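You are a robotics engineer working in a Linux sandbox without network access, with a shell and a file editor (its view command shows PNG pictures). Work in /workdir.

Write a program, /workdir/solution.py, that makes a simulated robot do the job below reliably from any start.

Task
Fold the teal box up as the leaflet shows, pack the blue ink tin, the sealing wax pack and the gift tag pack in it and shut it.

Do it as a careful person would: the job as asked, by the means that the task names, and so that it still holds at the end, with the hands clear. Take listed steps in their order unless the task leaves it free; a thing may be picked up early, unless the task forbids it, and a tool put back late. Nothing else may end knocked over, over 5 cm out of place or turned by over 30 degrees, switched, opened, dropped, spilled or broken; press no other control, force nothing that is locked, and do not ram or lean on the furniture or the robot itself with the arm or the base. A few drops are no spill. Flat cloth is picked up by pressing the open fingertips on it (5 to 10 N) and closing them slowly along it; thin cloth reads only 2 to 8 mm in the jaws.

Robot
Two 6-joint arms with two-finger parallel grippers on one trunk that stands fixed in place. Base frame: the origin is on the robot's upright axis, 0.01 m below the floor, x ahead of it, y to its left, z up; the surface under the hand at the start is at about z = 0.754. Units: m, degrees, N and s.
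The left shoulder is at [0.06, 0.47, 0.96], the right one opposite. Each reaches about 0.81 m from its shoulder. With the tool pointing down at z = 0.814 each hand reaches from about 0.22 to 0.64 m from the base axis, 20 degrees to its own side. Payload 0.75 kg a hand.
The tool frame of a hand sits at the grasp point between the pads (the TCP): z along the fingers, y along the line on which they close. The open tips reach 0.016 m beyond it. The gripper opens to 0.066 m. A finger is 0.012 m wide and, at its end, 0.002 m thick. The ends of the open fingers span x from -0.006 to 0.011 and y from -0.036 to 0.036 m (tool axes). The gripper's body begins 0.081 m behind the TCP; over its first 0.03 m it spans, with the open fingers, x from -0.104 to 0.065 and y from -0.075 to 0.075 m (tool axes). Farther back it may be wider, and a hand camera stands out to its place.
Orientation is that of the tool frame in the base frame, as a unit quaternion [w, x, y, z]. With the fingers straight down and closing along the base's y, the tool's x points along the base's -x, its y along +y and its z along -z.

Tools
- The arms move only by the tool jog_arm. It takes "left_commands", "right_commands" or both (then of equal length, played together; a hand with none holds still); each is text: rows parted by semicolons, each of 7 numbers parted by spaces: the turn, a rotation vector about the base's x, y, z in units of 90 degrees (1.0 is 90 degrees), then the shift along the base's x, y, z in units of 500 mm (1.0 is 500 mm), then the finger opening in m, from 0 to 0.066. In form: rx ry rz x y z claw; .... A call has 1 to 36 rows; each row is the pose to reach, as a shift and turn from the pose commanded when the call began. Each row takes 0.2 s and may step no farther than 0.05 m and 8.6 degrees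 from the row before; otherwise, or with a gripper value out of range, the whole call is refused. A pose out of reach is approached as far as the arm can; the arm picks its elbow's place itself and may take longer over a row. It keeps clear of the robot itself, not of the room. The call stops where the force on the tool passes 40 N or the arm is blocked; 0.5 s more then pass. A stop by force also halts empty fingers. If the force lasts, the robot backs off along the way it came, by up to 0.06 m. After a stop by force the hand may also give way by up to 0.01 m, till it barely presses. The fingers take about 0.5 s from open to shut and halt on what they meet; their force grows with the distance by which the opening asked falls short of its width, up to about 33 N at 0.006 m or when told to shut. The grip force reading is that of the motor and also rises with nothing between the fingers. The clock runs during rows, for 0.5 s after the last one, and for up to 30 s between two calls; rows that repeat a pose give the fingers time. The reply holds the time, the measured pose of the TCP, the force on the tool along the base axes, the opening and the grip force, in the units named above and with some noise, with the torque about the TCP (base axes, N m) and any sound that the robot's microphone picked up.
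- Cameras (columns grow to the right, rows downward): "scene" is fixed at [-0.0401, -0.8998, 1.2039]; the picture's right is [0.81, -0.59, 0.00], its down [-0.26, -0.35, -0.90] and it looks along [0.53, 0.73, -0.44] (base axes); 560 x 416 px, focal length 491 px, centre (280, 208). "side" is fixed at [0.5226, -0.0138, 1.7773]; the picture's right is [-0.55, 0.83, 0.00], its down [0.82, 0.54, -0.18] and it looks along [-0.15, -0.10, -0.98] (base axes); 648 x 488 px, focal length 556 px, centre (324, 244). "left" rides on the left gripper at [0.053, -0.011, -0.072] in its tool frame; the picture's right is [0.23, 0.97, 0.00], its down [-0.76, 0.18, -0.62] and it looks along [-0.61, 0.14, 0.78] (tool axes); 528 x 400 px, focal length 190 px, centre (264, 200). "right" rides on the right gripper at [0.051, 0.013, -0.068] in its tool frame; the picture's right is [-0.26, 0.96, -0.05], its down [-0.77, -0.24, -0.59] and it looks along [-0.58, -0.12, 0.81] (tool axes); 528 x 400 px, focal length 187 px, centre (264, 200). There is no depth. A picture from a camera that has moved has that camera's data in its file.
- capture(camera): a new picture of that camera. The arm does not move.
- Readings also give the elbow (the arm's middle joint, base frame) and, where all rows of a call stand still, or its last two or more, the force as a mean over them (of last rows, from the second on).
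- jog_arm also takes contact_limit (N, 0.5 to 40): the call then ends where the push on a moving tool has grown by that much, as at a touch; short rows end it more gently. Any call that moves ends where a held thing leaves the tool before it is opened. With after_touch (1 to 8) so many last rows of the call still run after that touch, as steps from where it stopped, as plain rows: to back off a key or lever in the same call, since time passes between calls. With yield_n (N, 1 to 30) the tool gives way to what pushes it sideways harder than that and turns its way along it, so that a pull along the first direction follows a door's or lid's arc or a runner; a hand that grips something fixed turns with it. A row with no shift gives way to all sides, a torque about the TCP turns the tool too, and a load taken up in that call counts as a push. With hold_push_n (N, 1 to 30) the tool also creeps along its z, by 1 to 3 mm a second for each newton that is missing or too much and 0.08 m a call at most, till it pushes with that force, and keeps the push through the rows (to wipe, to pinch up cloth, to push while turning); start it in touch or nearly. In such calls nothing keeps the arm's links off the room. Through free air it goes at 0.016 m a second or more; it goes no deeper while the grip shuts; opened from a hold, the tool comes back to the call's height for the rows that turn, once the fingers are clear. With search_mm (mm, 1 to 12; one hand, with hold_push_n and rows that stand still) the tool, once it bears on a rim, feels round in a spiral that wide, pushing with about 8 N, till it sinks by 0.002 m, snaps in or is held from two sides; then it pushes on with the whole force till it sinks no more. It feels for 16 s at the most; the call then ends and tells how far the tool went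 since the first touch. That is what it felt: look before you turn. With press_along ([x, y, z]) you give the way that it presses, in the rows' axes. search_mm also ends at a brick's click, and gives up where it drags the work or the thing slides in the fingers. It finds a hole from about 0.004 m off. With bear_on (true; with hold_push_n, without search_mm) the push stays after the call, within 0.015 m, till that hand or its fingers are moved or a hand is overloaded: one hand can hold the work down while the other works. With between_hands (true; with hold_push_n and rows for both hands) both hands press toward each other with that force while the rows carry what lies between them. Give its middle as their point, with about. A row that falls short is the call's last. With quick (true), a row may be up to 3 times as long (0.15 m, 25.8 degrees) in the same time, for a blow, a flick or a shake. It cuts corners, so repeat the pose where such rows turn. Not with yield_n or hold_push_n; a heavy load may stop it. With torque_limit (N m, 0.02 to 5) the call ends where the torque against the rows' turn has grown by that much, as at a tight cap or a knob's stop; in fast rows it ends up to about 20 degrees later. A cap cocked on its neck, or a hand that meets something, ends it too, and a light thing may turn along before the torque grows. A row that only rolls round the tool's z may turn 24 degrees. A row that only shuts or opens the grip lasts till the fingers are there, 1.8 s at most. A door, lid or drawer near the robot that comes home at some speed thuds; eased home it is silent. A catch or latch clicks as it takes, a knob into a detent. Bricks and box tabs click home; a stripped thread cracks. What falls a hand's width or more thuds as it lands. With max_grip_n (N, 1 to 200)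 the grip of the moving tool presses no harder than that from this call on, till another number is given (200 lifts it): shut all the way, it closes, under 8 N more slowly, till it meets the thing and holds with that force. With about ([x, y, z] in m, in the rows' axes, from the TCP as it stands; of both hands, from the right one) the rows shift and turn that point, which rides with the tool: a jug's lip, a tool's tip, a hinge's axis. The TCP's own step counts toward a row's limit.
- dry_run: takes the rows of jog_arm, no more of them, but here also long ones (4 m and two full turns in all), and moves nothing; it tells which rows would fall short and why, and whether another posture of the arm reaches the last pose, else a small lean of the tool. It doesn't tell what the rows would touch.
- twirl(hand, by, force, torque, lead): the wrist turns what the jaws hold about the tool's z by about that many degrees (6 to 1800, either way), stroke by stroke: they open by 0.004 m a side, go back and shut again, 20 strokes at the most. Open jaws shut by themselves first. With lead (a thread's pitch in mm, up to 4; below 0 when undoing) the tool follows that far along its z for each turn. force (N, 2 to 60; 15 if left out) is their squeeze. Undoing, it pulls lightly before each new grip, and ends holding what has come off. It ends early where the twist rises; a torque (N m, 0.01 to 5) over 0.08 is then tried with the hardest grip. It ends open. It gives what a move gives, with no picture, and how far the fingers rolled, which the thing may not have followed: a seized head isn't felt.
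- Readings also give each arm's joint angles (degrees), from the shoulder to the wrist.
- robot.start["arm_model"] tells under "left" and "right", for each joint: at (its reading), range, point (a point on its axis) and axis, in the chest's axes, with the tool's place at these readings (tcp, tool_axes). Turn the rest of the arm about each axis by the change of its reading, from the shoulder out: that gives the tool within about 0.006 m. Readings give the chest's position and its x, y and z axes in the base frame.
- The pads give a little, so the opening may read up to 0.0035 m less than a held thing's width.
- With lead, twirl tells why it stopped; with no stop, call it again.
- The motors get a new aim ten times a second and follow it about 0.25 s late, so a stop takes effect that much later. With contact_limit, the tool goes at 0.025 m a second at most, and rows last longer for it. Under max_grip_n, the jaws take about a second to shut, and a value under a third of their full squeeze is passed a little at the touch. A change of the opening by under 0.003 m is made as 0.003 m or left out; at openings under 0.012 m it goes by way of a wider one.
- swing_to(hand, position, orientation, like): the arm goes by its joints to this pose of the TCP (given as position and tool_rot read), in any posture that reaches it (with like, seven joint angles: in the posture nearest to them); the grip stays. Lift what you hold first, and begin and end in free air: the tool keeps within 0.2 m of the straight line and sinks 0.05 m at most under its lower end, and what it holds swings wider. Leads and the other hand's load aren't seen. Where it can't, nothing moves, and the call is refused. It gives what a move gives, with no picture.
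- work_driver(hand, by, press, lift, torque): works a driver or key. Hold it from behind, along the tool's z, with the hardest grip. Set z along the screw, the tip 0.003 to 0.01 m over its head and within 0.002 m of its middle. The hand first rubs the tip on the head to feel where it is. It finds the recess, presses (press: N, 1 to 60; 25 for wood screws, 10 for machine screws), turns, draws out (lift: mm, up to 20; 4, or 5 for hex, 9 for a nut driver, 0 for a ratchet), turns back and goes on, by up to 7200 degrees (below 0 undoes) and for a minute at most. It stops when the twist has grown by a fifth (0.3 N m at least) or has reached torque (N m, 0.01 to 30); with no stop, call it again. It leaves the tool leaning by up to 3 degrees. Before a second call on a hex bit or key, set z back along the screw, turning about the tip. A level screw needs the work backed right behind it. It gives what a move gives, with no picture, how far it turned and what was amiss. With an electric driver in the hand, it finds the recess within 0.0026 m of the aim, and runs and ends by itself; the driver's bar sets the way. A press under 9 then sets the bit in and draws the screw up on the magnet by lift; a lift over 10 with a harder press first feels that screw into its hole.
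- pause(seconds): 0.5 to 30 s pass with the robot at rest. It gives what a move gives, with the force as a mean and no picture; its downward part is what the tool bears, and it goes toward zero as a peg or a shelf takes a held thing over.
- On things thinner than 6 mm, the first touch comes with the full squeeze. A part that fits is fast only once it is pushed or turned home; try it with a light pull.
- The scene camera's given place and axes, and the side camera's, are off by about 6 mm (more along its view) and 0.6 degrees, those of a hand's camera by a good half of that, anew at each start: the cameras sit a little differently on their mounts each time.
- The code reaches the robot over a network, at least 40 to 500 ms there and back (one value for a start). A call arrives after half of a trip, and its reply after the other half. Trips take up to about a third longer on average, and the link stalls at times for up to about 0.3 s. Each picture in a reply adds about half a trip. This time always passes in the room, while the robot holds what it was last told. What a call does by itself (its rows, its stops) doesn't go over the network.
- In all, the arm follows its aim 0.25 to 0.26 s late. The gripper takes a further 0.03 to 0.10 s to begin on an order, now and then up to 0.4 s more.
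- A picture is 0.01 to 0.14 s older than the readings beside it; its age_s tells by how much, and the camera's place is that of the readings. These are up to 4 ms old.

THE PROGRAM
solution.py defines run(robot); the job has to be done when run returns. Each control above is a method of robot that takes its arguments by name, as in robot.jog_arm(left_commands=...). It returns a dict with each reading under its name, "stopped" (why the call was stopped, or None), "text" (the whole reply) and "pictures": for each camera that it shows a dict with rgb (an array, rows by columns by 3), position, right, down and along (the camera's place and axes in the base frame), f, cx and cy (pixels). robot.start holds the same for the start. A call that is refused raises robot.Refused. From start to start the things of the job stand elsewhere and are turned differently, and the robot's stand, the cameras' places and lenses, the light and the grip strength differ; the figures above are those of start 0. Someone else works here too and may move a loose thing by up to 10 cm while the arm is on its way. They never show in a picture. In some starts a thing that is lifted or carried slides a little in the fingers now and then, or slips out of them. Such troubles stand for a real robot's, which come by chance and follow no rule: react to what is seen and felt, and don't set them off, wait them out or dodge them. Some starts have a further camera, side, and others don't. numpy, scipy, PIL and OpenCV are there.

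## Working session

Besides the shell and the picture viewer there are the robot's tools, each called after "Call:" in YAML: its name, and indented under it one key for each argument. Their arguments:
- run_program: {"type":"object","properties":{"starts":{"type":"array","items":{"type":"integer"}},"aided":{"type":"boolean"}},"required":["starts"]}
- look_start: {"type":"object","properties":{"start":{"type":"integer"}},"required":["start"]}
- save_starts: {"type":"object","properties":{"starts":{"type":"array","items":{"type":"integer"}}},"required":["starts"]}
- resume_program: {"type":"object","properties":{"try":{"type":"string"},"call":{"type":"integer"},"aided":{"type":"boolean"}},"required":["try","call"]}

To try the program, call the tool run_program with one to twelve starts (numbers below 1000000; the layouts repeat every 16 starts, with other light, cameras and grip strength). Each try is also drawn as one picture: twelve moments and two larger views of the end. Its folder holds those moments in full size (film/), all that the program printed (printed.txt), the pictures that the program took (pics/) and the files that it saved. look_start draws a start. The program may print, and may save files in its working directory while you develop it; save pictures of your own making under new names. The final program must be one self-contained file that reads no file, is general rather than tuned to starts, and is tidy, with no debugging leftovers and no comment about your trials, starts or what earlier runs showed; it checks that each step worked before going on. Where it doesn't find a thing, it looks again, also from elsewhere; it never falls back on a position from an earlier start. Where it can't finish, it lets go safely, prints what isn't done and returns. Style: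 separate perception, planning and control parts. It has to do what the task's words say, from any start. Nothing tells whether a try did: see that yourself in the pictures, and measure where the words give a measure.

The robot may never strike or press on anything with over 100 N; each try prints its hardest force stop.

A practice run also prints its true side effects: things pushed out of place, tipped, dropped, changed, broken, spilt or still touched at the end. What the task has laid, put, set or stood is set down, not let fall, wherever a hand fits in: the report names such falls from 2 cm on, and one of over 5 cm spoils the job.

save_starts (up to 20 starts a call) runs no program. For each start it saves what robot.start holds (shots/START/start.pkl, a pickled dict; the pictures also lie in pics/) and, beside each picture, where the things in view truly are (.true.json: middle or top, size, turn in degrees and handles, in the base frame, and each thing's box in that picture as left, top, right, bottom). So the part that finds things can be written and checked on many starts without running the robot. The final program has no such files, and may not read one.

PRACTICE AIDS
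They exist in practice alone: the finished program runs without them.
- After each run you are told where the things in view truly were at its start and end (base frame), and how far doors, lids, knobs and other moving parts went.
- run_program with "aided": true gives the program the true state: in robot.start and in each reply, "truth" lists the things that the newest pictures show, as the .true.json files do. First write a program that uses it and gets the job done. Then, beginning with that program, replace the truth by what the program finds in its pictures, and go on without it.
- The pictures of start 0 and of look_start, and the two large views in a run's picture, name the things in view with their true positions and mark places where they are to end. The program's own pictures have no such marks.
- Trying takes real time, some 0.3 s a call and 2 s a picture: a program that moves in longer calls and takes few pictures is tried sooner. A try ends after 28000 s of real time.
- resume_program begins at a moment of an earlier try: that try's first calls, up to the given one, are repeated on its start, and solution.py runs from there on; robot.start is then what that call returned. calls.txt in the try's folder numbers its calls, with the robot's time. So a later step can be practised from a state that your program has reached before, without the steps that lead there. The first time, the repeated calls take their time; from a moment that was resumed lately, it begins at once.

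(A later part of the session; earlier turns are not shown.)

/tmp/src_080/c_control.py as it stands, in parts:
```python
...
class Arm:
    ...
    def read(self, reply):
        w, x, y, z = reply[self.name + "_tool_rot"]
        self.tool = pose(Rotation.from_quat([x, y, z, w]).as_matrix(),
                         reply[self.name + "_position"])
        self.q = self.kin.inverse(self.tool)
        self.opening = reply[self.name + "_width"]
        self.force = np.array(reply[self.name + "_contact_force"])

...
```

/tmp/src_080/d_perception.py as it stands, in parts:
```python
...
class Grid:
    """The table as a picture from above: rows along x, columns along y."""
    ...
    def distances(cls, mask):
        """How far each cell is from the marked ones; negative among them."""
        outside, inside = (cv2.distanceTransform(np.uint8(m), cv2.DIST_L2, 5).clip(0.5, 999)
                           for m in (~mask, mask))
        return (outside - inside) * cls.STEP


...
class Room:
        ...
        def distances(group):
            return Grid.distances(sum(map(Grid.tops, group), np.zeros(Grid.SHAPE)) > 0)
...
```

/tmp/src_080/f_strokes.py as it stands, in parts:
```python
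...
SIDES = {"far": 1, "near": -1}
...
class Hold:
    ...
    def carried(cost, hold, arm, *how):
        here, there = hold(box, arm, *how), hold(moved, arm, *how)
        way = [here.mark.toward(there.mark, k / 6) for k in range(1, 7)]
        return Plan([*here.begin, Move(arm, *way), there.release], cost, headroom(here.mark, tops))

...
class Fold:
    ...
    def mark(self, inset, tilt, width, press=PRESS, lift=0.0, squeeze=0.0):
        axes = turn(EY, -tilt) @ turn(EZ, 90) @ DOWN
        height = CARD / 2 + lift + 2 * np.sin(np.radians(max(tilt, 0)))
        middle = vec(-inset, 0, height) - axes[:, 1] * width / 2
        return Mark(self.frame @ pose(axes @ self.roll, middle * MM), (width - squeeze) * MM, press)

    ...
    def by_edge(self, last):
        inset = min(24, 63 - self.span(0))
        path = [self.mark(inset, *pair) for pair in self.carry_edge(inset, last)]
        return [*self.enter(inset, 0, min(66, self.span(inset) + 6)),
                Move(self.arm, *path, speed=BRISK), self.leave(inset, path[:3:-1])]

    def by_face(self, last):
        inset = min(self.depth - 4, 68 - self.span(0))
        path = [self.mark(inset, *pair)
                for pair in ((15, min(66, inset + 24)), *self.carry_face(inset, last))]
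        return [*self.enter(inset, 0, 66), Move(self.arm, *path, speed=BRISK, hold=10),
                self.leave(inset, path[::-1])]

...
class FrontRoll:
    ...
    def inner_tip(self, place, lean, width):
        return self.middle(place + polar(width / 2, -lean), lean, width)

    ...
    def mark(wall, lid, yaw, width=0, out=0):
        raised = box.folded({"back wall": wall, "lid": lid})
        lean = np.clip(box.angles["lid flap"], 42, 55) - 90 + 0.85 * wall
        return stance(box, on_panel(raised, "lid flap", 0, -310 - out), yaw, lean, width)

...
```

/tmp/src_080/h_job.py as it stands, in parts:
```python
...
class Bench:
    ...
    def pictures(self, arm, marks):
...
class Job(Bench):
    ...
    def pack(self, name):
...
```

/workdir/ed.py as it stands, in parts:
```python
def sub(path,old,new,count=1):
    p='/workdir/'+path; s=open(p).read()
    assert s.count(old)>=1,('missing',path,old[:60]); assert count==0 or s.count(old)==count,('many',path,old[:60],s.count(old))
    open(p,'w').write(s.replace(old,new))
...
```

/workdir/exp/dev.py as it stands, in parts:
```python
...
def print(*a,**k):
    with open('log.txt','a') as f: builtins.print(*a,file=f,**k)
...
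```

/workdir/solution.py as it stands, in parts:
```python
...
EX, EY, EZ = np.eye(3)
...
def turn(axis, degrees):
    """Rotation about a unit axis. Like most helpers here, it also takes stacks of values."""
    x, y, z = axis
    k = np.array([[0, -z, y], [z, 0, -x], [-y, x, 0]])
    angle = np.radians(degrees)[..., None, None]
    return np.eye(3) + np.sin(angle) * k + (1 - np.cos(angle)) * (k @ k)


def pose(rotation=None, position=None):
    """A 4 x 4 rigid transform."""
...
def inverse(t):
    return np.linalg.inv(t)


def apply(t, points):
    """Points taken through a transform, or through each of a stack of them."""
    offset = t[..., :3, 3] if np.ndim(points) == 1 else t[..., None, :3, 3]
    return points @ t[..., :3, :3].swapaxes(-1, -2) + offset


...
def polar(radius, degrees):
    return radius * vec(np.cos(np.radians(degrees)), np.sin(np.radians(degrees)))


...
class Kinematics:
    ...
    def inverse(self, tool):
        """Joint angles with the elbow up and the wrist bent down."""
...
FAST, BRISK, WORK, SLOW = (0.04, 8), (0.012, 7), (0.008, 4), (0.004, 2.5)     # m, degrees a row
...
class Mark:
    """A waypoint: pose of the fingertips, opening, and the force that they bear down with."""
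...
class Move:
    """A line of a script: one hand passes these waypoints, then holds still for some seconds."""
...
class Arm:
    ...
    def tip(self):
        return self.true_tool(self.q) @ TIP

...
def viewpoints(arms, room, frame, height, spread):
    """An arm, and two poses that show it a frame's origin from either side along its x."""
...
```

```bash
cd /workdir && cat src/f_strokes.py src/g_packing.py
```

```text
# ======================================================================================
# Planning: the strokes that fold the box (millimetres)
# ======================================================================================

SIDES = {"far": 1, "near": -1}


def stance(box, place, yaw, lean=0.0, width=0.0, press=0.0, sideways=0.0):
    """Fingertips at a place in the box frame. The hand leans to the front, and to the far side."""
    axes = turn(EX, -lean) @ turn(EY, sideways) @ turn(EZ, yaw) @ DOWN
    return Mark(box.frame @ pose(axes, vec(*place) * MM), width * MM, press)


def on_panel(box, name, x, y, z=CARD / 2):
    """Where a point of the flat blank now is, in the box frame."""
    return apply(inverse(box.frame) @ box.place[name], vec(x, y, z) * MM) / MM


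class Hold:
    """A hand's way in to holding the card, and the same way out."""

    def __init__(self, arm, *marks):
        self.mark = marks[-1]
        self.approach, self.take = Travel(arm, marks[0]), Move(arm, *marks[1:], speed=BRISK)
        self.release = Move(arm, *marks[-2::-1], speed=BRISK)
        self.begin, self.end = [self.approach, self.take], [self.release, Travel(arm)]


def pin(box, arm, x, y, yaw, lean, width=50, press=20):
    """Both fingertips bear down on flat card."""
    down = stance(box, (x, y, CARD + 5 * abs(np.sin(np.radians(lean)))), yaw, lean, width)
    return Hold(arm, down.raised(0.07), down.raised(0.004), down, down.pressed(press))


def wall_grip(box, arm, side, y, yaw, lean=0):
    """The fingers hold a side wall by its faces."""
    around = stance(box, on_panel(box, side + " side", 126 * SIDES[side], y), yaw, lean, 30)
    return Hold(arm, around.raised(0.045), around, around.opened(0))


def slides(box, hands, displacement):
    """Ways to move the box over the table: by a raised side wall, else under the fingertips."""
    moved, tops = box.moved(displacement @ box.frame), cv2.dilate(Grid.tops(box), disc(2))

    def carried(cost, hold, arm, *how):
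        here, there = hold(box, arm, *how), hold(moved, arm, *how)
        way = [here.mark.toward(there.mark, k / 6) for k in range(1, 7)]
        return Plan([*here.begin, Move(arm, *way), there.release], cost, headroom(here.mark, tops))

    for arm, yaw, lean in product(hands.arms, (90, -90), (0, 30)):
        for side in SIDES:
            if box.angles[side + " side"] > 70:
                yield carried(1e-4 * lean, wall_grip, arm, side, 0, yaw, lean * arm.side)
        if box.angles["front wall"] < 45:
            for x in (0, 35):
                yield carried(0.022 + 1e-4 * (lean + x), pin, arm, x, -30, yaw, lean * arm.side, 66, 8)


class Fold:
    """One hand's strokes at a crease whose parent panel lies on the table.

    The inner fingertip pins the parent, `inset` from the crease. The hand tilts inward about it,
    and the outer finger carries the panel round. The card springs back by about half, so each
    stroke starts with the inner fingertip farther in and goes farther round.
    """

    PRESS = 20.0
    MAX_TILT = 48.0

    def __init__(self, box, name, arm, along, flipped):
        self.frame = box.crease(name) @ shift(along * MM * EY)
        self.depth, self.angle, self.arm = PANELS[name].depth, box.angles[name], arm
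        self.roll = turn(EZ, 180 * flipped)

    def mark(self, inset, tilt, width, press=PRESS, lift=0.0, squeeze=0.0):
        axes = turn(EY, -tilt) @ turn(EZ, 90) @ DOWN
        height = CARD / 2 + lift + 2 * np.sin(np.radians(max(tilt, 0)))
        middle = vec(-inset, 0, height) - axes[:, 1] * width / 2
        return Mark(self.frame @ pose(axes @ self.roll, middle * MM), (width - squeeze) * MM, press)

    def outer_face(self, inset, angle, radius):
        """A point of the panel's outer face, as seen from the inner fingertip."""
        return polar(radius, angle) + polar(CARD / 2, angle - 90) + vec(inset, -CARD / 2)

    def span(self, inset):
        return self.outer_face(inset, self.angle, self.depth)[0]

    def carry_edge(self, inset, last, tilt=0.0):
        """(tilt, width) pairs that keep the panel's edge on one spot of the outer finger."""
        spot = self.outer_face(inset, self.angle, self.depth) @ polar(1, tilt + 90)
        for angle in np.linspace(self.angle, last, int((last - self.angle) / 7) + 2):
            edge = self.outer_face(inset, angle, self.depth)
            tilt = bearing(edge) - np.degrees(np.arcsin(min(1, spot / np.linalg.norm(edge))))
            tilt = min(tilt, self.MAX_TILT)
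            yield tilt, edge @ polar(1, tilt) - 0.09 * edge @ polar(1, tilt + 90)

    def carry_face(self, inset, last):
        """(tilt, width) pairs that keep the outer fingertip on one spot of the panel's face."""
        for angle in np.linspace(85, last, 8):
            spot = self.outer_face(inset, angle, min(0.63 * self.depth, 0.78 * inset)) - vec(0, 1)
            yield bearing(spot), np.linalg.norm(spot)

    def stroke(self, last):
        if self.angle < 20:
            return self.pinch()
        return self.by_edge(min(last, 120, self.angle + 75)) if self.angle < 55 else self.by_face(last)

    def pinch(self):
        """The flat panel is lifted by friction: its cut edge is squeezed while the hand tilts."""
        inset = min(14, 63 - self.depth)
        span = self.span(inset)
        tilt = -np.degrees(2.9 / span)
        arc = list(self.carry_edge(inset, self.angle + 52, tilt))
        up = [self.mark(inset, t, w - min(t / 8, 4), 25 - t / 5, squeeze=9) for t, w in arc[2:]]
        back = [up[-1], self.mark(inset, arc[-1][0], arc[-1][1] + 6),
                self.mark(inset, arc[-1][0] - 20, 66)]
        return [*self.enter(inset, tilt, min(66, span + 5)),
                Move(self.arm, self.mark(inset, tilt, span, squeeze=8),
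                     self.mark(inset, tilt + 4, span, 26, squeeze=8), speed=(0.004, 0.55), grip=6),
                Move(self.arm, self.mark(inset, tilt + 6, span, 26, squeeze=12), speed=SLOW, grip=14),
                Move(self.arm, *up, speed=(0.01, 4), grip=14), self.leave(inset, back)]

    def by_edge(self, last):
        inset = min(24, 63 - self.span(0))
        path = [self.mark(inset, *pair) for pair in self.carry_edge(inset, last)]
        return [*self.enter(inset, 0, min(66, self.span(inset) + 6)),
                Move(self.arm, *path, speed=BRISK), self.leave(inset, path[:3:-1])]

    def by_face(self, last):
        inset = min(self.depth - 4, 68 - self.span(0))
        path = [self.mark(inset, *pair)
                for pair in ((15, min(66, inset + 24)), *self.carry_face(inset, last))]
        return [*self.enter(inset, 0, 66), Move(self.arm, *path, speed=BRISK, hold=10),
                self.leave(inset, path[::-1])]

    def enter(self, inset, tilt, width):
        top = self.depth * np.sin(np.radians(min(self.angle, 90))) + 12
        first = min(inset, width - self.span(0) - 4)
        return [Travel(self.arm, self.mark(first, tilt, width, 0, top)),
                Move(self.arm, self.mark(first, tilt, width, 0, max(top - 20, 4)),
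                     self.mark((first + inset) / 2, tilt, width, 0, 2),
                     self.mark(inset, tilt, width, 0), self.mark(inset, tilt, width))]

    def leave(self, inset, back):
        """The hand eases off before it opens, or the inner finger would dig into the card."""
        upright = self.mark(inset, 0, 66, 0)
        return Move(self.arm, *[mark.pressed(5) for mark in (back[0], *back)], upright,
                    upright.raised(0.008), self.mark(15, 0, 66, 0, self.depth + 12), speed=BRISK)


def folds(box, hands, name, last):
    places = (0, 25, -25, 52, -52) if name.endswith("side") else (0, 22, -22)
    for arm, along, flipped in product(hands.arms, places, (0, 1)):
        yield Plan(Fold(box, name, arm, along, flipped).stroke(last), 1e-4 * abs(along))


def ear_twists(box, hands, name):
    """One hand pins the blank; the other takes an ear by its faces and turns it far in."""
    side, end, _ = name.split()
    s, (e, last, hold) = SIDES[side], {"front": (1, 142, 15), "back": (-1, 155, 8)}[end]
    wall, first = side + " side", box.angles[name]
    places = {angle: on_panel(box.folded({name: angle, wall: 86}), name, 124 * s, 114 * e)
              for angle in np.linspace(first, last, 19)}
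    for arm, yaw in product(hands.arms, (90, -90)):
        around = stance(box, on_panel(box, name, 124 * s, 114 * e), yaw + s * e * first, width=30)
        grip = Hold(arm, around.raised(0.045), around, around.opened(0))
        arc = {angle: stance(box, place, yaw + s * e * angle) for angle, place in places.items()}
        back = [mark for angle, mark in arc.items() if angle > 88][::-1]
        free = back[-1].opened(0.025)
        helper = hands.other(arm)
        for x, pin_yaw, lean in product((0, -50 * s), (90, -90), (30, 42)):
            held = pin(box, helper, x, 172 * helper.side, pin_yaw, lean * helper.side)
            yield Plan([grip.approach, *held.begin, grip.take,
                        Move(arm, *arc.values(), speed=(0.01, 9), hold=hold),
                        Move(arm, *back, free, free.raised(0.045), speed=(0.012, 9)), *held.end],
                       4e-5 * abs(x) + 1e-4 * lean)


def rocks(box, hands):
    """The front panels are pinned and the rest is tipped up, which breaks the crease between."""
    hinge = box.frame @ shift(PANELS["front wall"].crease[:3, 3])
    for side, yaw, x, pin_yaw, lean in product(SIDES, (90, -90), (0, 30), (90, -90), (28, 42)):
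        grip = wall_grip(box, hands.right, side, -25, yaw)
        held = pin(box, hands.left, -x * SIDES[side], 112, pin_yaw, lean, press=18)
        arc = [Mark(pose(turn(hinge[:3, 0], -angle / 2) @ grip.mark.tip[:3, :3],
                         (hinge @ pose(turn(EX, -angle)) @ inverse(hinge) @ grip.mark.tip)[:3, 3]), 0)
               for angle in np.linspace(0, 54, 7)]
        yield Plan([grip.approach, *held.begin, grip.take, Move(hands.right, *arc, hold=6),
                    Move(hands.right, *arc[:2:-1]), *held.end, Move(hands.right, *arc[2::-1]),
                    grip.release], 0.006 * (side == "far") + 1e-4 * (x + lean))


class FrontRoll:
    """The left hand raises the front wall, rolls its upper panels over and holds them together.

    The right hand pins the floor at first; then it bears on the wall's top to drive the tabs home.
    """

    HINGE = PANELS["front wall"].crease[1:3, 3] / MM
    LEAN = 43

    def __init__(self, box, hands, sideways):
        self.box, self.hands, self.sideways = box, hands, sideways
        self.creased = box.angles["wall top"] + box.angles["inner wall"] > 20

    def spot(self, wall, roll, along):
        """(y, z) on the inner wall's outer face, given the front wall's angle and the roll."""
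        return (self.HINGE + polar(PANELS["front wall"].depth, wall)
                + polar(PANELS["wall top"].depth, wall + min(roll, 80))
                + polar(along, wall + roll) + polar(CARD / 2, wall + roll - 90))

    def middle(self, place, lean, width):
        return stance(self.box, (-50, *place), 0, lean, width,
                      sideways=self.sideways * (1 - lean / self.LEAN))

    def inner_tip(self, place, lean, width):
        return self.middle(place + polar(width / 2, -lean), lean, width)

    def astride(self, wall, roll, slack=0):
        """The inner fingertip near the inner wall's edge, the outer one outside the front wall."""
        inner, outward = self.spot(wall, roll, 42), polar(1, wall - 90)
        lean = np.clip(135 - 0.55 * (wall + roll), 4, self.LEAN)
        loose = max(0, 95 - roll)
        if self.creased and roll > 55:      # only the outer finger can raise the wall then
            lean, loose = min(lean, 78 - 0.7 * wall), 0
        across = ((self.HINGE - inner) @ outward + CARD / 2) / (polar(1, -lean) @ outward)
        return self.inner_tip(inner - polar(slack / 2, -lean), lean, min(66, across + slack + loose))

    def rolled(self, roll):
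        wall = np.interp(roll, (0, 50, 95, 128, 152), (94, 93, 87, 86, 88))
        return self.astride(wall, roll).pressed(4 * np.sin(np.radians(roll)))

    def lift(self, wall, roll):
        """The way in, till the front wall nearly stands."""
        if self.creased:
            around = self.astride(wall, roll, 18)
            return [Mark(around.tip @ shift(-0.04 * EZ)), around,
                    *[self.astride(angle, roll - 12) for angle in np.linspace(wall, 94, 6)]]
        walls = np.linspace(min(wall, 60), 68, 6)
        under = [self.spot(angle, 0, 47) - polar(21, 68) + (2, 0) for angle in walls]
        return [*[self.inner_tip(under[0] + away, 35, 4) for away in ((35, 55), (15, 3))],
                *[self.inner_tip(place, min(self.LEAN, 35 + (angle - wall) / 2), 4)
                  for angle, place in zip(walls, under)],
                self.inner_tip(self.spot(72, 0, 39), self.LEAN, 66)]

    def script(self, top_lean, top_sideways):
        (left, right), angles = self.hands.arms, self.box.angles
        roll = angles["wall top"] + angles["inner wall"]
        held = pin(self.box, right, 0, -25, -90, -28, 10, 22)
        first, *lift = self.lift(angles["front wall"], roll)
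        bend = map(self.rolled, np.linspace(roll, max(roll + 10, 100), 11))
        wide, low = self.middle((66, CARD), 4, 34), self.middle((78.2, 7), 3, 0)
        back, ahead = self.middle((79, 6), -2, 0), self.middle((80.5, 9), 10, 0)
        prise = [Move(left, back.opened(0.01), back), Move(left, ahead, speed=SLOW, hold=2)]
        work_in = [Encore(left, low.opened(0.013), ahead.opened(0.013), ahead, ahead),
                   Encore(left, back, speed=SLOW, hold=1),
                   *[Encore(left, low.pressed(8), grip=grip, hold=2) for grip in (9, 5)]]
        ready, over, top = (stance(self.box, (66, y, z), -90, top_lean, sideways=top_sideways)
                            for y, z in ((0, 90), (76, 80), (76, 58)))
        return [Travel(left, first), *held.begin, Move(left, *lift), Move(left, *bend),
                *[Move(left, self.rolled(angle - 7), self.rolled(angle))
                  for angle in (114, 128, 141, 152) if angle > roll + 10],
                Move(left, wide, wide.pressed(12)), Move(left, wide.pressed(3)), *prise,
                Move(left, ahead.opened(0.022), back.opened(0.022)), *prise, Move(left, low),
                held.release, Move(right, ready, over, speed=BRISK),
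                Move(right, top, top.pressed(25)), Encore(right, top.pressed(29)),
                *[Move(left, low.pressed(8), grip=grip) for grip in (13, 9, 6)], *work_in * 2,
                Move(left, low.opened(0.025), speed=SLOW, hold=3),
                Move(right, top, over, ready, speed=BRISK),
                Move(left, low.opened(0.06), low.opened(0.06).raised(0.07), speed=BRISK)]


def front_rolls(box, hands):
    for left, back, right in product((0, -12, -24), (0, -18, -30), (8, 15, 22, 30)):
        yield Plan(FrontRoll(box, hands, left).script(back, right),
                   2e-4 * (right - left) - 7e-4 * back)


def steady(box, arm, side):
    """A hand that leans out of the lid's way holds a side wall down."""
    marks = [stance(box, (94.5 * SIDES[side], y, z), -90, 42, 22)
             for y, z in ((130, 78), (68, 66), (45, 32))]
    return Hold(arm, *marks, marks[-1].opened(0), marks[-1].opened(0).pressed(8))


def back_raisings(box, hands):
    """The right hand takes the lid by its flap and swings it up, and the back wall with it."""
    def mark(wall, lid, yaw, width=0, out=0):
        raised = box.folded({"back wall": wall, "lid": lid})
        lean = np.clip(box.angles["lid flap"], 42, 55) - 90 + 0.85 * wall
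        return stance(box, on_panel(raised, "lid flap", 0, -310 - out), yaw, lean, width)

    first, lid = box.angles["back wall"], box.angles["lid"]
    for side, yaw in product(SIDES, (0, 180)):
        held = steady(box, hands.left, side)
        grip = Hold(hands.right, mark(first, lid, yaw, 30, 45), mark(first, lid, yaw, 30),
                    mark(first, lid, yaw))
        up = [mark(wall, min(10, (wall - first) / 2), yaw) for wall in np.linspace(first, 90, 10)]
        down = [mark(wall, (wall - 45) / 5, yaw) for wall in (80, 68, 56, 45)]
        yield Plan([grip.approach, *held.begin, grip.take,
                    Move(hands.right, *up, speed=(0.015, 5), hold=12),
                    Move(hands.right, *down, mark(45, 0, yaw, 30), mark(45, 0, yaw, 30, 45),
                         speed=(0.015, 5)), *held.end])


def backing(box, arm, *places):
    """Both fingertips side by side, pointing at the wall on this arm's side of the box."""
    return [stance(box, (0, y, z), -90, 45 * arm.side, 56) for y, z in places]


def lid_swings(box, right):
    """Ways for the right hand to push the lid over, each with its way on to behind the back wall.

    A lid with a crease is pushed low down, or it would fall on the ears before the wall stands.
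    """
    def on_flap(wall, lid, off=2):
        place = on_panel(box.folded({"back wall": wall, "lid": lid}), "lid flap", 0, -301, -off)
        return stance(box, place, -90, 0.3 * max(wall + lid - 90, 0) - 50, 56)

    def on_lid(yaw, wall, lid, off=0):
        place = on_panel(box.folded({"back wall": wall, "lid": lid}), "lid", 0, -185, -off)
        return stance(box, place - (0, *polar(30, 42)), yaw, -42, 60)

    wall, lid = box.angles["back wall"], box.angles["lid"]
    swing = [*np.linspace((wall, lid), (90, lid), 7), *np.linspace((91, lid), (91, 60), 7)]
    for push in [on_flap] if lid < 20 else [partial(on_lid, yaw) for yaw in (0, 180)]:
        over = [push(wall, lid, 45).raised(0.05), push(wall, lid, 30), *starmap(push, swing)]
        around = [push(91, 50), *backing(box, right, (-50, 135), (-115, 75), (-110, 42), (-83, 42))]
        yield over, around if push is on_flap else over[-1:]


def tucks(box, hands):
    """The right hand pushes the lid over, and the left one tucks its flap in; each backs the other.

    While the upper finger keeps the lid down, the lower one bends the flap and leads it in.
    """
    def on_flap(hand, slope, bend, radius, lean, width=50, away=0):
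        """The lower fingertip at that radius from the flap's crease; slope is the lid's."""
        raised = box.folded(dict(zip(BACK, (90, 90 - slope, bend))))
        lower = on_panel(raised, "lid flap", 0, -288.2 - radius, 0)[1:] + (away, 0)
        return hand((0, *(lower - polar(width / 2, -lean))), lean=lean, width=width)

    (left, right), back = hands.arms, -box.frame[:3, 1]
    before = Hold(left, *backing(box, left, (150, 85), (105, 44), (87, 44)))
    for (over, behind), yaw, sideways in product(lid_swings(box, right), (0, 180), (0, -15)):
        hand = partial(stance, box, yaw=yaw, sideways=sideways)
        lower, flush = partial(on_flap, hand), hand((0, 51, 56), width=55)
        bend = starmap(lower, np.linspace((27, 58, 30, 7), (23, 104, 30, 17), 6))
        clear = behind[-1].moved(shift(0.04 * back))
        yield Plan([Travel(right, over[0]), *before.begin, Move(right, *over[1:], speed=BRISK),
                    before.release, Travel(left, lower(36, 45, 26, 60, 35, away=60)),
                    Move(left, *[lower(slope, 50, 26, 60, 35) for slope in (36, 31, 27)]),
                    Move(right, *behind, speed=BRISK),
                    Move(left, lower(27, 50, 26, 10), lower(27, 50, 26, 4, away=10)),
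                    Thread(left, *bend, lower(21, 104, 29, 18), lower(11.5, 102, 26, 23),
                           nudge=0.004 * back),
                    Move(left, flush, flush.pressed(6), hold=3),
                    Move(left, flush, flush.raised(0.05), speed=BRISK),
                    Move(right, clear, clear.raised(0.07), speed=BRISK), Travel(left)],
                   -6e-4 * sideways)


def lid_presses(box, hands):
    """One fingertip presses the lid down until the other one lands on the front wall."""
    for arm, yaw, sideways in product(hands.arms, (0, 180), (0, -20)):
        flush = stance(box, (0, 62, 56), yaw, 0, 31, sideways=sideways)
        yield Plan([Travel(arm, flush.raised(0.06)), Move(arm, flush, flush.pressed(9), hold=12),
                    Move(arm, flush, flush.raised(0.06))], 2e-4 * abs(sideways))


# ======================================================================================
# Planning: packing
# ======================================================================================

def setting_down(arm, over, free):
    return [Travel(arm, over.opened(0)), Move(arm, free.opened(0)), Release(arm, free),
            Move(arm, over.opened(free.width), speed=BRISK)]


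class Packing(Plan):
    """One way to take a pack by its long sides and to set it down in its place in the box.

    The hand leans along the pack. For a far one it also leans across: one fingertip is `rise` higher.
    """

    def __init__(self, box, tops, room, pack, arm, flip, lean, rise, way_round):
        self.arm, self.flip, self.lean, self.width = arm, flip, lean, pack.size[1]
        self.across = np.degrees(np.arcsin(rise / self.width))
        self.across *= -np.sign(apply(inverse(pack.frame), arm.kin.shoulder)[1])
        kind = PACKS[pack.name]
        self.slot = kind.slot @ pose(turn(EX, -kind.heel) @ turn(EZ, way_round),
                                     (polar(self.width, kind.heel)[1] + rise) / 2 * EZ)
        grasp = self.grasp(pack)
        limit = min(*leeway(arm, stacked(grasp), room, low_things=False), headroom(grasp[1], tops))
        super().__init__(self.placing(box), 1e-4 * abs(lean) + rise + 0.005 * (arm.side < 0), limit)

    def around(self, frame, lean, slack, across=0.0):
        axes = turn(EX, across) @ turn(EY, lean) @ turn(EZ, self.flip) @ DOWN
        return Mark(frame @ pose(axes, 7 * MM * EZ), min(OPEN, self.width + slack))

    def grasp(self, pack):
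        """The open hand over the pack, and round it."""
        around = self.around(pack.frame, self.lean, 0.015, self.across)
        return Mark(within_reach(self.arm, around.raised(0.05).tip)), around

    def placing(self, box, slid=0.0, gripped=0.0):
        """slid is how far the pack sits off the fingers' middle, gripped how wide they feel it."""
        frame = box.frame @ self.slot @ shift(vec(-slid, 0, -MM))
        free = self.around(frame, np.clip(self.lean, -24, 24), max(gripped - self.width, 0) + 0.008)
        return setting_down(self.arm, free.raised(0.068), free)


def packings(box, hands, room, pack):
    leans, rises = (0, 12, -12, 24, -24, 36, -36), (0, 0.006, 0.011)
    tops = cv2.dilate(Grid.tops(box), disc(2))
    for how in product(hands.arms, (0, 180), leans, rises, (0, 180)):
        yield Packing(box, tops, room, pack, *how)


def in_place(box, pack):
    """Whether the pack lies on the floor, clear of the other places and of the lid's wings."""
    kind = PACKS[pack.name]
    local = apply(inverse(box.frame @ kind.slot), pack.points)
    return (np.abs(local) < kind.size * (0.5, 0.5, 1) + 0.011).all()
```

```bash
cd /workdir && cat src/h_job.py
```

```text
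# ======================================================================================
# The job
# ======================================================================================

class Bench:
    """Ties perception, planning and control together: knows where things are, and gets about."""

    def __init__(self, robot):
        self.robot, self.hands = robot, Hands(robot)
        self.eyes = {arm: Eye(arm, robot.start["pictures"][arm.name]) for arm in self.hands.arms}
        self.box, self.room, self.packs = None, None, {}
        self.packed = []         # the packs in the box, in its frame
        self.way_back = []       # the script that returns a held pack to where it lay
        self.doubted = False     # whether the last script was called off for another look

    def tops(self):
        """The height of whatever a travelling hand has to pass over."""
        tops = np.where(Grid.points(0)[..., 0] < TRUNK[0], TRUNK[1], 0)
        return np.max([tops, self.room.tops(), Grid.tops(self.box)], 0) if self.room else tops

    def travel(self, arm, mark=None):
        mark = mark or Mark(pose(DOWN, (0.3, 0.4 * arm.side, 1.0)))
        if gap(arm.goal.tip, mark.tip) > (1e-4, 0):
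            self.hands.follow(arm, route(arm, mark, self.tops()), FAST)
            if gap(arm.tip, mark.tip)[0] > 0.005:
                self.hands.set_command(arm, arm.command)

    def play(self, *moves):
        for move in moves:
            if isinstance(move, Travel):
                self.travel(move.arm, *move.marks)
            else:
                self.hands.run(move)

    def perform(self, plan):
        """Play a script if a last look shows the box in its place; tell whether it ran through."""
        try:
            self.play(Travel(self.hands.other(plan.arm)), plan.script[0])
            self.doubted = not self.doubted and not self.glimpse(self.picture(plan.arm))
            if not self.doubted:
                self.play(*plan.script[1:])
                return True
        except Stopped:
            self.let_go()
        return False

    def let_go(self):
        """Put back what is held, open both hands, draw them out of the work and park them."""
        with suppress(Stopped):
            if any(arm.load for arm in self.hands.arms):
                self.play(*self.way_back)
        arms = sorted(self.hands.arms, key=lambda arm: -arm.tip[2, 3])
        for arm in arms:
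            with suppress(Stopped):
                here, arm.load = Mark(arm.tip, min(arm.opening + 0.012, OPEN)), None
                if arm.tip[2, 3] < 0.99:
                    back = within_reach(arm, here.raised(0.04).tip @ shift(-0.03 * EZ))
                    self.hands.follow(arm, [here, Mark(back, here.width)], WORK)
        for arm in arms:
            with suppress(Stopped):
                self.travel(arm)

    def contents(self):
        return [pack.moved(self.box.frame @ pack.frame) for pack in self.packed]

    def picture(self, arm):
        picture = self.robot.capture(camera=arm.name)["pictures"][arm.name]
        return self.eyes[arm].view(picture, self.contents())

    def pictures(self, arm, marks):
        views = []
        for mark in marks:
            with suppress(Stopped):
                self.travel(self.hands.other(arm))
                self.travel(arm, mark)
            views.append(self.picture(arm))
        return views

    def overview(self):
        """Pictures of the whole working area from high above."""
        return [view for arm in self.hands.arms for view in self.pictures(arm, [
            Mark(within_reach(arm, pose(turn(EZ, 60 * arm.side) @ DOWN, (x, y * arm.side, 1.03))))
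            for x, y in ((0.33, 0.08), (0.42, 0.2), (0.4, 0.36))])]

    def survey(self):
        """Find the blank, calibrate both arms on it, and map the table."""
        for arm in self.hands.arms:
            self.hands.settle(arm)
        for arm in sorted(self.hands.arms, key=lambda arm: -abs(arm.tip[1, 3])):
            self.travel(arm)
        flat = Box(shift(0.745 * EZ))
        rough = spot_box([View(picture) for picture in self.robot.start["pictures"].values()], flat)
        for _ in range(3):
            if rough:
                tour = [(arm, list(survey_poses(arm, rough.frame))) for arm in self.hands.arms]
                tour.append((tour[0][0], tour[0][1][:1]))     # shows that the blank has lain still
                views = [view for leg in tour for view in self.pictures(*leg)]
                self.box, met = calibrate(list(self.eyes.values()), views, rough)
                if np.median(met) > 0.45 and min(met[0], met[-1]) > 0.3:
                    break
            rough = spot_box(self.overview(), flat)
        else:
            raise Unfinished("the flat box was not found")
        self.room = Room(views, self.box)
        for name in PACKS:
            self.note(name, spot_pack(views, name, self.room))

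    def note(self, name, pack):
        self.packs[name] = pack
        self.room.note([each for each in self.packs.values() if each])

    def find(self, name):
        """Look closely where the pack was last seen; if it isn't there, look around."""
        for _ in range(5):
            last, rough = self.packs[name], None
            if last:
                views = self.pictures(*viewpoints(self.hands.arms, self.room, last.frame, 0.2, 0.04))
                rough = spot_pack(views, name, self.room)
            if rough and gap(rough.frame, last.frame)[0] < 0.03:
                pack, met = measure_pack(views, rough)
                if met > 0.5:
                    self.note(name, pack)
                    return pack
            self.note(name, rough or spot_pack(self.overview(), name, self.room))
        raise Unfinished(f"the {name} was not found")

    def look(self, arms, frame, guesses=({},), height=0.2):
        """See where the box is now, from over a place on it; guesses as for track."""
        local = inverse(self.box.frame) @ frame
        for attempt, needed in enumerate((0.56, 0.47, 0.36)):
            if attempt == 2:
                self.box = track(self.overview(), self.box, guesses, anywhere=True)[0]
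            views = self.pictures(*viewpoints(arms, self.room, self.box.frame @ local,
                                              height + 0.04 * attempt, 0.08))
            seen, met = track(views, self.box, guesses)
            if met > needed:
                self.box = seen
                return
        raise Unfinished("the box can't be made out")

    def glimpse(self, view):
        """The box as one close picture shows it, or None if it isn't about where it was."""
        seen, met = track([view], self.box, [{}])
        below = view.on_level(view.centre[None], self.room.z)
        moved = np.linalg.norm(apply(seen.frame @ inverse(self.box.frame), below) - below)
        return seen if met > 0.25 and moved < 0.012 else None

    def look_at(self, arm, name, low, high):
        self.look([arm], self.box.crease(name), sweep(name, low, high))

    def look_at_lid(self, *states):
        """Each state holds angles of the back wall, lid and flap. The hand avoids the first."""
        guesses = [dict(zip(BACK, angles)) for angles in states]
        self.box = self.box.folded(guesses[0])
        self.look([self.hands.right], self.box.frame @ shift(-0.06 * EY), guesses, 0.35)

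    def look_over(self, arm):
        if self.box.ajar < 120:
            self.look_at_lid(list(map(self.box.angles.get, BACK)))
        else:
            self.look([arm], self.box.frame)

    def arrange(self, plans):
        """The best plan for a step; plans(box, hands) lists them. Slides the box where needed."""
        for _ in range(3):
            plan, move, room = choose(list(plans(self.box, self.hands)), self.room,
                                      displacements(self.box, self.room))
            if np.allclose(move, np.eye(4)):
                break
            slide = choose(list(slides(self.box, self.hands, move)), self.room)[0]
            if self.perform(slide):
                self.box = self.box.moved(move @ self.box.frame)
            self.look_over(plan.arm)
        else:
            plan, _, room = choose(list(plans(self.box, self.hands)), self.room)
        if room < -0.015:
            raise Unfinished("the hands have no room for it")
        return plan


class Job(Bench):
    """The steps. Each is repeated until the cameras show that it has worked."""

    def steps(self):
        ears = [f"{side} {end} ear" for end in ("back", "front") for side in SIDES]
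        return [("find the box", self.survey),
                ("fold the sides up", self.fold_sides),
                *[(f"fold the {ear} in", partial(self.fold_ear, ear)) for ear in ears],
                ("start the front wall", self.start_front),
                ("lock the front wall", self.lock_front),
                ("fold the lid's wings", self.fold_wings),
                ("fold the lid's flap", partial(self.fold, "lid flap", 42, 98)),
                ("fold the back wall up", self.raise_back),
                *[(f"pack the {name}", partial(self.pack, name)) for name in PACKS],
                ("shut the lid", self.shut)]

    def until(self, name, goal, tries):
        """Counts the attempts at a crease until it rests at that angle."""
        for attempt in range(tries):
            if self.box.angles[name] >= goal:
                return
            yield attempt
        if self.box.angles[name] < goal - 6:
            raise Unfinished(f"the {name} doesn't stay folded")

    def fold(self, name, goal, last):
        farther = 0
        for _ in self.until(name, goal, 16):
            before = self.box.angles[name]
            farther = min(farther + 3 * (before > 78), 9)
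            plan = self.arrange(partial(folds, name=name, last=last + farther))
            self.perform(plan)
            self.box = self.box.folded({name: min(before + 28, goal + 5)})
            self.look_at(plan.arm, name, before - 6, min(before + 48, goal + 18))

    def fold_sides(self):
        def ease(name):
            return choose(list(folds(self.box, self.hands, name, 150)), self.room)[2]
        for name in sorted((side + " side" for side in SIDES), key=ease, reverse=True):
            self.fold(name, 84, 150)

    def fold_wings(self):
        for side in SIDES:
            self.fold(side + " wing", 88, 161)

    def fold_ear(self, name):
        def look(arms, most):
            corner = self.box.frame @ shift(PANELS[name].crease[:3, 3] * (0.6, 0.8, 0))
            self.look(arms, corner @ pose(turn(EZ, 90)), sweep(name, -30, most))

        look(self.hands.arms, 30)
        for _ in self.until(name, 76, 6):
            plan = self.arrange(partial(ear_twists, name=name))
            self.perform(plan)
            look([plan.arm], 108)

    def start_front(self):
        for _ in self.until("front wall", 18, 6):
            self.perform(self.arrange(rocks))
            self.look_at(self.hands.left, "front wall", -3, 42)

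    def lock_front(self):
        locked = {name: 90 for name in self.box.angles
                  if name.endswith(("side", "ear")) or name in FRONT}
        sprung = [dict(zip(FRONT, (wall, *roll))) for wall in range(24, 70, 5)
                  for roll in ((50, 60), (33, 70), (45, 30), (40, 0), (20, 0), (0, 0))]
        stood = 0
        for _ in range(7):
            plan, self.hands.clicked = self.arrange(front_rolls), stood and self.hands.clicked
            self.perform(plan)
            self.look(self.hands.arms, self.box.crease("front wall") @ pose(turn(EZ, 60)),
                      sprung + [locked])
            if self.box.angles["front wall"] >= 80:
                self.box, stood = self.box.folded(locked), stood + 1
                if self.hands.clicked or stood == 3:
                    return
        raise Unfinished("the front wall's tabs don't click home")

    def raise_back(self):
        for _ in self.until("back wall", 30, 6):
            self.perform(self.arrange(back_raisings))
            self.look_at_lid(*product(range(48, -1, -4), [0], (25, 45)),
                             *product((0, 12), (16, 32, 48), [35]))

    def pack(self, name):
        for _ in range(6):
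            pack = self.find(name)
            if in_place(self.box, pack):
                self.packed.append(pack.moved(inverse(self.box.frame) @ pack.frame))
                self.note(name, None)
                return
            plan = self.arrange(partial(packings, room=self.room, pack=pack))
            try:
                self.pick(plan, pack)
                self.place(plan)
            except Stopped as trouble:
                if isinstance(trouble, Slipped):
                    self.note(name, pack.moved(level_pose(*plan.arm.tip[:2, 3], self.room.z, 0)))
                self.let_go()
                self.look_over(self.hands.right)
        raise Unfinished(f"the {name} doesn't lie in its place")

    def pick(self, plan, pack):
        arm = plan.arm
        self.play(Travel(self.hands.other(arm)), Travel(arm, plan.grasp(pack)[0]))
        seen, met = measure_pack([self.picture(arm)], pack, size_known=True)
        if met < 0.25 or gap(seen.frame, pack.frame)[0] > 0.01:
            raise Stopped("the pack has been moved")
        over, around = plan.grasp(seen)
        self.play(Move(arm, over.toward(around, 0.5).opened(around.width), around))
        arm.load = pack.moved(inverse(around.tip) @ seen.frame)
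        self.way_back = setting_down(arm, over, around)
        self.play(Move(arm, around.opened(0), around.opened(0), speed=FAST, hold=0.5))
        if abs(arm.opening - pack.size[1]) > 0.008:
            arm.load = None
            raise Stopped("the fingers have missed the pack")
        self.play(Move(arm, over.toward(around, 0.4).opened(0)))

    def place(self, plan):
        """Over the box, see where it is and how the pack sits in the fingers; then set it down."""
        arm = plan.arm
        self.play(plan.script[0])
        view, held = self.picture(arm), arm.load.moved(arm.tip @ arm.load.frame)
        seen, met = measure_pack([view], held, size_known=True)
        box = self.glimpse(view.eye.prepare(view, [seen, *self.contents()]))
        self.doubted = not self.doubted and not box
        if self.doubted:
            raise Stopped("the box has been moved")
        self.box = box or self.box
        slid = (inverse(held.frame) @ seen.frame)[0, 3] * (met > 0.4)
        self.play(*plan.placing(self.box, slid, arm.opening))
        self.note(held.name, held.moved(self.box.frame @ PACKS[held.name].slot))

    def shut(self):
        for attempt in range(5):
            self.perform(self.arrange(lid_presses if self.box.ajar < 12 else tucks))
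            self.look_at_lid((47, 33, 48), (42, 0, 45), *product([88], range(76, 94, 3), [90]),
                             *product((44, 52), range(24, 65, 8), (20, 45, 65)))
            if self.box.ajar < 2 + attempt:
                return
        raise Unfinished("the lid doesn't stay shut")


def run(robot):
    job = Job(robot)
    steps = job.steps()
    try:
        while steps:
            steps[0][1]()
            del steps[0]
    except (Unfinished, Stopped, robot.Refused) as trouble:
        print(f"Stopped: {trouble}. Not done: {'; '.join(name for name, _ in steps)}.")
    job.let_go()
```

```bash
cd /workdir && awk 'length>100{print FILENAME":"FNR": "$0}' src/*.py; cat ed.py; cat py; cat > tmp/unused.py <<'E'
import ast,re,glob
t=''.join(open(f).read() for f in sorted(glob.glob('src/*.py')))
tree=ast.parse(t); names=set()
for n in ast.walk(tree):
    if isinstance(n,(ast.FunctionDef,ast.ClassDef)): names.add(n.name)
    if isinstance(n,ast.Name) and isinstance(n.ctx,ast.Store): names.add(n.id)
    if isinstance(n,ast.Attribute) and isinstance(n.ctx,ast.Store): names.add(n.attr)
    if isinstance(n,ast.arg): names.add(n.arg)
    if isinstance(n,ast.alias): names.add(n.asname or n.name)
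print([n for n in sorted(names) if len(re.findall(r'\b'+n+r'\b',t))<2])
E
python3 tmp/unused.py; python3 -m pyflakes --version; cat leaf.py | head -30; cat lib.py
```

```text
src/d_perception.py:408:         taken, by_packs = ~self.free & (self.to_edge > 0), distances(self.first_seen.values()) < 0.09
src/f_strokes.py:58:                 yield carried(0.022 + 1e-4 * (lean + x), pin, arm, x, -30, yaw, lean * arm.side, 66, 8)
src/f_strokes.py:108:         return self.by_edge(min(last, 120, self.angle + 75)) if self.angle < 55 else self.by_face(last)
src/f_strokes.py:122:                 Move(self.arm, self.mark(inset, tilt + 6, span, 26, squeeze=12), speed=SLOW, grip=14),
src/f_strokes.py:188:                          (hinge @ pose(turn(EX, -angle)) @ inverse(hinge) @ grip.mark.tip)[:3, 3]), 0)
src/f_strokes.py:229:         return self.inner_tip(inner - polar(slack / 2, -lean), lean, min(66, across + slack + loose))
src/g_packing.py:15:     The hand leans along the pack. For a far one it also leans across: one fingertip is `rise` higher.
src/h_job.py:119:                 views = self.pictures(*viewpoints(self.hands.arms, self.room, last.frame, 0.2, 0.04))
def sub(path,old,new,count=1):
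    p='/workdir/'+path; s=open(p).read()
    assert s.count(old)>=1,('missing',path,old[:60]); assert count==0 or s.count(old)==count,('many',path,old[:60],s.count(old))
    open(p,'w').write(s.replace(old,new))
def span(path,a,b,new):
    p='/workdir/'+path; s=open(p).read(); i=s.index(a); j=len(s) if b is None else s.index(b,i)
    open(p,'w').write(s[:i]+new+s[j:])
#!/bin/bash
PYTHONPATH=/workdir:$PYTHONPATH exec python3 "$@"
[]
"""room map with the true leaflet and hand tracks: leaf.py RUN a b"""
from lib import *
ims=[]
for spec in sys.argv[1:]:
    run,a,b=spec.split(','); a,b=int(a),int(b); eyes,room,st=restore(run)
    im=np.dstack([room.free*120+(room.to_tall<0)*100,room.free*120+(room.to_tray<0)*100,room.free*120+(room.to_edge<0)*60]).astype('u1'); k=4
    im=cv2.resize(im,None,fx=k,fy=k,interpolation=cv2.INTER_NEAREST); px=lambda p:tuple(np.int32(((np.array(p[:2])-Grid.CORNER)/Grid.STEP+.5)*k)[::-1].tolist()); T={}
    for n,name,kw,r,note in load(run):
        if n<=a: T.update(named(r))
    t=T['box leaflet']; print({k:v for k,v in t.items() if k not in('name','box')})
    F=level_pose(*t['centre'],t['yaw']); s=np.array(t['size'])/2
    cv2.polylines(im,[np.array([px(apply(F,s*(i,j,0))) for i,j in((1,1),(1,-1),(-1,-1),(-1,1))])],True,(255,255,0),1)
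    cy=px(t['centre'])[0]; ims.append(im[200:700,max(cy-300,0):max(cy-300,0)+600])
sheet(ims,2)
import pickle,glob,sys,json
from PIL import Image
for f in sorted(glob.glob('/workdir/src/*.py')): exec(compile(open(f).read(),f,'exec'))
np.set_printoptions(precision=2,suppress=True,linewidth=200)
def load(run):
    out=[]
    with open(f'/workdir/runs/{run}/log.pkl','rb') as f:
        while True:
            try: out.append(pickle.load(f))
            except Exception: break
    files=sorted([f for f in glob.glob(f'/workdir/runs/{run}/pics/*.png')],key=lambda f:int(f.split('/')[-1].split('_')[0]))
    caps=[o for o in out if o[1]=='capture']
    for o,f in zip(caps,files[len(files)-len(caps):]):
        for p in o[3]['pictures'].values(): p['file']=f
    return out
def meas(r,h):
    q=r[h+'_tool_rot']; return pose(Rotation.from_quat(q[1:]+q[:1]).as_matrix(), r[h+'_position'])
def getpic(r):
    p=dict(list(r['pictures'].values())[0]); p['rgb']=np.array(Image.open(p['file']).convert('RGB')); return p
def trueframe(i):
    T={}
    for f in glob.glob(f'/workdir/shots/{i}/pics/*.true.json'):
        for t in json.load(open(f))['things']: T[t['name'].replace('teal box ','')]=t
    ref={'back wall':((0,-108.3),(0,-81.6)),'front wall':((0,108.1),(0,81.6)),'inner wall':((0,167.5),(0,141.3)),'left side':((120.5,0),(94,0)),'right side':((-120.5,0),(-94,0)),'wall top':((0,138),(0,134.5)),
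    'left back ear':((120.5,-107.5),(121.3,-78.3)),'right back ear':((-120.5,-107.5),(-121.3,-78.3)),'left front ear':((120.5,107.5),(121.3,78.3)),'right front ear':((-120.5,107.5),(-121.3,78.3))}
    A=[];B=[]
    for n,(c,p) in ref.items():
        if n in T: A+=[c,p];B+=[T[n]['centre'],T[n]['pivot']]
    A=np.array(A)/1000;B=np.array(B);a=A[:,0]+1j*A[:,1];b=B[:,0]+1j*B[:,1]
    ang=np.angle(np.sum((b-b.mean())*np.conj(a-a.mean()))); o=b.mean()-a.mean()*np.exp(1j*ang)
    z=(sum(T['teal box']['foot_top_z'])+T['teal box']['centre'][2])/3-0.0015
    return pose(rot(EZ*ang),[o.real,o.imag,z]),T
def survey(run):
    i=int(run.split('start')[1]); L=load(run); st=L[0][3] if 'rgb' in L[0][3]['pictures']['left'] else pickle.load(open(f'/workdir/shots/{i}/start.pkl','rb'))
    eyes=[Eye(Arm(h,st),st['pictures'][h]) for h in ('left','right')]
    views=[e.view(getpic(l[3])) for e in eyes for l in [l for l in L if l[1]=='capture' and l[2]['camera']==e.arm.name][:10]]
    rough=spot_box([View(st['pictures'][c]) for c in ('scene','left','right')],Box(shift(.745*EZ)))
    box,met=calibrate(eyes,views,rough); return eyes,views,box,met

def lastrun(start): return sorted(glob.glob(f'/workdir/runs/*_start{start}'))[-1].split('/')[-1]
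def restore(run):
    """eyes, room as calibrated in that run (or the latest of that start that has a checkpoint)"""
    import os
    fs=glob.glob(f'/workdir/runs/{run}/state_*.pkl') or sorted(glob.glob(f'/workdir/runs/*_{run.split("_")[1]}/state_*_*.pkl'))
    st=pickle.load(open(fs[-1],'rb')); z=pickle.load(open('/workdir/shots/0/start.pkl','rb')); eyes={}
    for h,d,e in zip(('left','right'),st['arms'],st['eyes']):
        a=Arm(h,z); E=Eye(a,z['pictures'][h]); a.__dict__.update(d); a.goal=Mark(*a.goal); E.__dict__.update(e); eyes[h]=E
    room=Room.__new__(Room); room.__dict__.update(st['room']); return eyes,room,st
REF={'teal box':('centre',0,0),'back wall':('pivot',0,-81.6),'front wall':('pivot',0,81.6),'far side':('pivot',94,0),'near side':('pivot',-94,0),'inside':('top',0,-1.8)}
def named(r): return {t['name'].replace('teal box ','').replace('left','far').replace('right','near').replace('lid wing','wing'):t for t in r.get('truth') or []}
def true_frame(T,z):
    pts=[(complex(*r[1:])/1000,complex(*T[n][r[0]][:2])) for n,r in REF.items() if n in T]
    if len(pts)<2: return None
    a,b=np.array(pts).T
    ang=np.angle(np.sum((b-b.mean())*np.conj(a-a.mean()))+(0.004*np.exp(1j*np.radians(T['teal box']['yaw']+180)) if 'teal box' in T else 0)); o=b.mean()-a.mean()*np.exp(1j*ang)
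    return pose(rot(EZ*ang),[o.real,o.imag,z])
def looks(run,only=None):
    """every track() call of a run: call number, views, prior box, unsure, result, true box"""
    eyes,room,st=restore(run); caps=[]; ang={}; w={'left':OPEN,'right':OPEN}; B=None
    for n,name,kw,r,note in load(run):
        for h in w: w[h]=r.get(h+'_width',w[h])
        T=named(r); ang.update({k:t['now'] for k,t in T.items() if k in PANELS}); F=true_frame(T,room.z); B=B if F is None else F
        if name=='capture': caps.append((kw['camera'],r,dict(w)))
        if name=='track' and (only is None or n in only):
            views=[]
            for c,r,ww in [c for c in caps if c[0] in w][-note[0]:]: eyes[c].arm.opening=ww[c]; views.append(eyes[c].view(getpic(r)))
            yield n,views,Box(*note[1:3]),note[3],Box(*note[4:6]),Box(note[4] if B is None else B,ang)
def overlay(v,*solids,k=1):
    im=cv2.resize((255*((v.rgb-4).clip(0,255)/255)**.8).astype('u1'),None,fx=k,fy=k); im[cv2.resize(np.uint8(v.hidden),None,fx=k,fy=k)>0,2]=90
    for s,c in zip(solids,((255,0,0),(255,255,0),(255,0,255))):
        for p in v.outline(s)[1]: cv2.circle(im,tuple(np.int32((p+.5)*k*8-4)),8,c,-1,shift=3)
    return im
def sheet(ims,cols):
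    ims=list(ims)
    while len(ims)%cols: ims.append(ims[0]*0)
    Image.fromarray(np.vstack([np.hstack(ims[i:i+cols]) for i in range(0,len(ims),cols)])).save('/workdir/tmp/m.png')
def state(run,k):
    import types
    run=run if '_' in str(run) else lastrun(run)
    sts=[pickle.load(open(f,'rb')) for f in sorted(glob.glob(f'/workdir/runs/*_{run.split("_")[1]}/state_*_*.pkl')) if f.split('/')[-2]<=run]
    st=[s for s in sts if s['k']==k][-1]; z=pickle.load(open('/workdir/shots/0/start.pkl','rb'))
    J=Job(types.SimpleNamespace(start=z))
    for a,d,e in zip(J.hands.arms,st['arms'],st['eyes']): a.__dict__.update(d); a.goal=Mark(*a.goal); J.eyes[a].__dict__.update(e)
    J.box=Box(*st['box']); J.room=Room.__new__(Room); J.room.__dict__.update(st['room']); J.packs={n:p and Pack(n,*p) for n,p in st['packs'].items()}
    J.room.first_seen={n:Pack(n,*p) for n,p in st['room']['first_seen'].items()}; J.room.note([p for p in J.packs.values() if p])
    return J
def why(plan,room,m=np.eye(4)):
    l,arm,mk=plan.tightest(room,m); i=[k for k,mv in enumerate(plan.script) if mk in mv.marks][0]; mk=mk.moved(m); q=arm.loaded_joints(mk); pts=HAND_CORNERS.at(mk)
    c=dict(trunk=(HAND_CORNERS.at(Mark(arm.kin.forward(q)@TIP,mk.width))[...,::2]-TRUNK).max(-1).min(),sh=np.linalg.norm((pts-arm.kin.shoulder)[:,:2],axis=1).min()-.12,room=room.clearance(pts).min(),reach=REACH-np.linalg.norm(wrist_offset(arm,mk.tip)),joint=.004*(np.minimum(q-arm.kin.low,arm.kin.high-q).min()-2),wrist=.002*(q[4]-STRAIGHT_WRIST))
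    return '%.0f %s move %d %s (hands %.0f)'%(l*1000,arm.name[0],i,min(c,key=c.get),plan.limit*1000)
python3.13: No module named pyflakes
```

```bash
cd /workdir && ./py - <<'E'
from ed import *
sub('src/d_perception.py',"""        taken, by_packs = ~self.free & (self.to_edge > 0), distances(self.first_seen.values()) < 0.09
        self.to_tray = Grid.distances(taken & by_packs)
""","""        by_packs = distances(self.first_seen.values()) < 0.09
        self.to_tray = Grid.distances(~self.free & by_packs & (self.to_edge > 0))
""")
sub('src/f_strokes.py',"""    for arm, yaw, lean in product(hands.arms, (90, -90), (0, 30)):
        for side in SIDES:
            if box.angles[side + " side"] > 70:
                yield carried(1e-4 * lean, wall_grip, arm, side, 0, yaw, lean * arm.side)
        if box.angles["front wall"] < 45:
            for x in (0, 35):
                yield carried(0.022 + 1e-4 * (lean + x), pin, arm, x, -30, yaw, lean * arm.side, 66, 8)
""","""    for arm, yaw, lean in product(hands.arms, (90, -90), (0, 30)):
        posture = yaw, lean * arm.side
        for side in SIDES:
            if box.angles[side + " side"] > 70:
                yield carried(1e-4 * lean, wall_grip, arm, side, 0, *posture)
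        if box.angles["front wall"] < 45:
            for x in (0, 35):
                yield carried(0.022 + 1e-4 * (lean + x), pin, arm, x, -30, *posture, 66, 8)
""")
sub('src/f_strokes.py',"""        return self.by_edge(min(last, 120, self.angle + 75)) if self.angle < 55 else self.by_face(last)
""","""        if self.angle < 55:
            return self.by_edge(min(last, 120, self.angle + 75))
        return self.by_face(last)
""")
sub('src/f_strokes.py',"""                Move(self.arm, self.mark(inset, tilt + 6, span, 26, squeeze=12), speed=SLOW, grip=14),
""","""                Move(self.arm, self.mark(inset, tilt + 6, span, 26, squeeze=12),
                     speed=SLOW, grip=14),
""")
sub('src/f_strokes.py',"""        arc = [Mark(pose(turn(hinge[:3, 0], -angle / 2) @ grip.mark.tip[:3, :3],
                         (hinge @ pose(turn(EX, -angle)) @ inverse(hinge) @ grip.mark.tip)[:3, 3]), 0)
               for angle in np.linspace(0, 54, 7)]
""","""        axes, place = grip.mark.tip[:3, :3], apply(inverse(hinge), grip.mark.tip[:3, 3])
        arc = [Mark(pose(turn(hinge[:3, 0], -angle / 2) @ axes,
                         apply(hinge, turn(EX, -angle) @ place)), 0)
               for angle in np.linspace(0, 54, 7)]
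""")
sub('src/f_strokes.py',"""        return self.inner_tip(inner - polar(slack / 2, -lean), lean, min(66, across + slack + loose))
""","""        width = min(66, across + slack + loose)
        return self.inner_tip(inner - polar(slack / 2, -lean), lean, width)
""")
sub('src/g_packing.py',"""    The hand leans along the pack. For a far one it also leans across: one fingertip is `rise` higher.
""","""    The hand leans along the pack; for a far one also across, with one fingertip `rise` higher.
""")
sub('src/h_job.py',"""                views = self.pictures(*viewpoints(self.hands.arms, self.room, last.frame, 0.2, 0.04))
""","""                arm, marks = viewpoints(self.hands.arms, self.room, last.frame, 0.2, 0.04)
                views = self.pictures(arm, marks)
""")
E
awk 'length>100{print FILENAME":"FNR": "$0}' src/*.py; cat src/*.py > solution.py; python3 -m py_compile solution.py; wc solution.py; mkdir -p final; cp solution.py final/v1.py; cp -r src /tmp/src_v1; ls tmp | grep -i leaf
```

```text
 2043 11112 94960 solution.py
leaf.png
```

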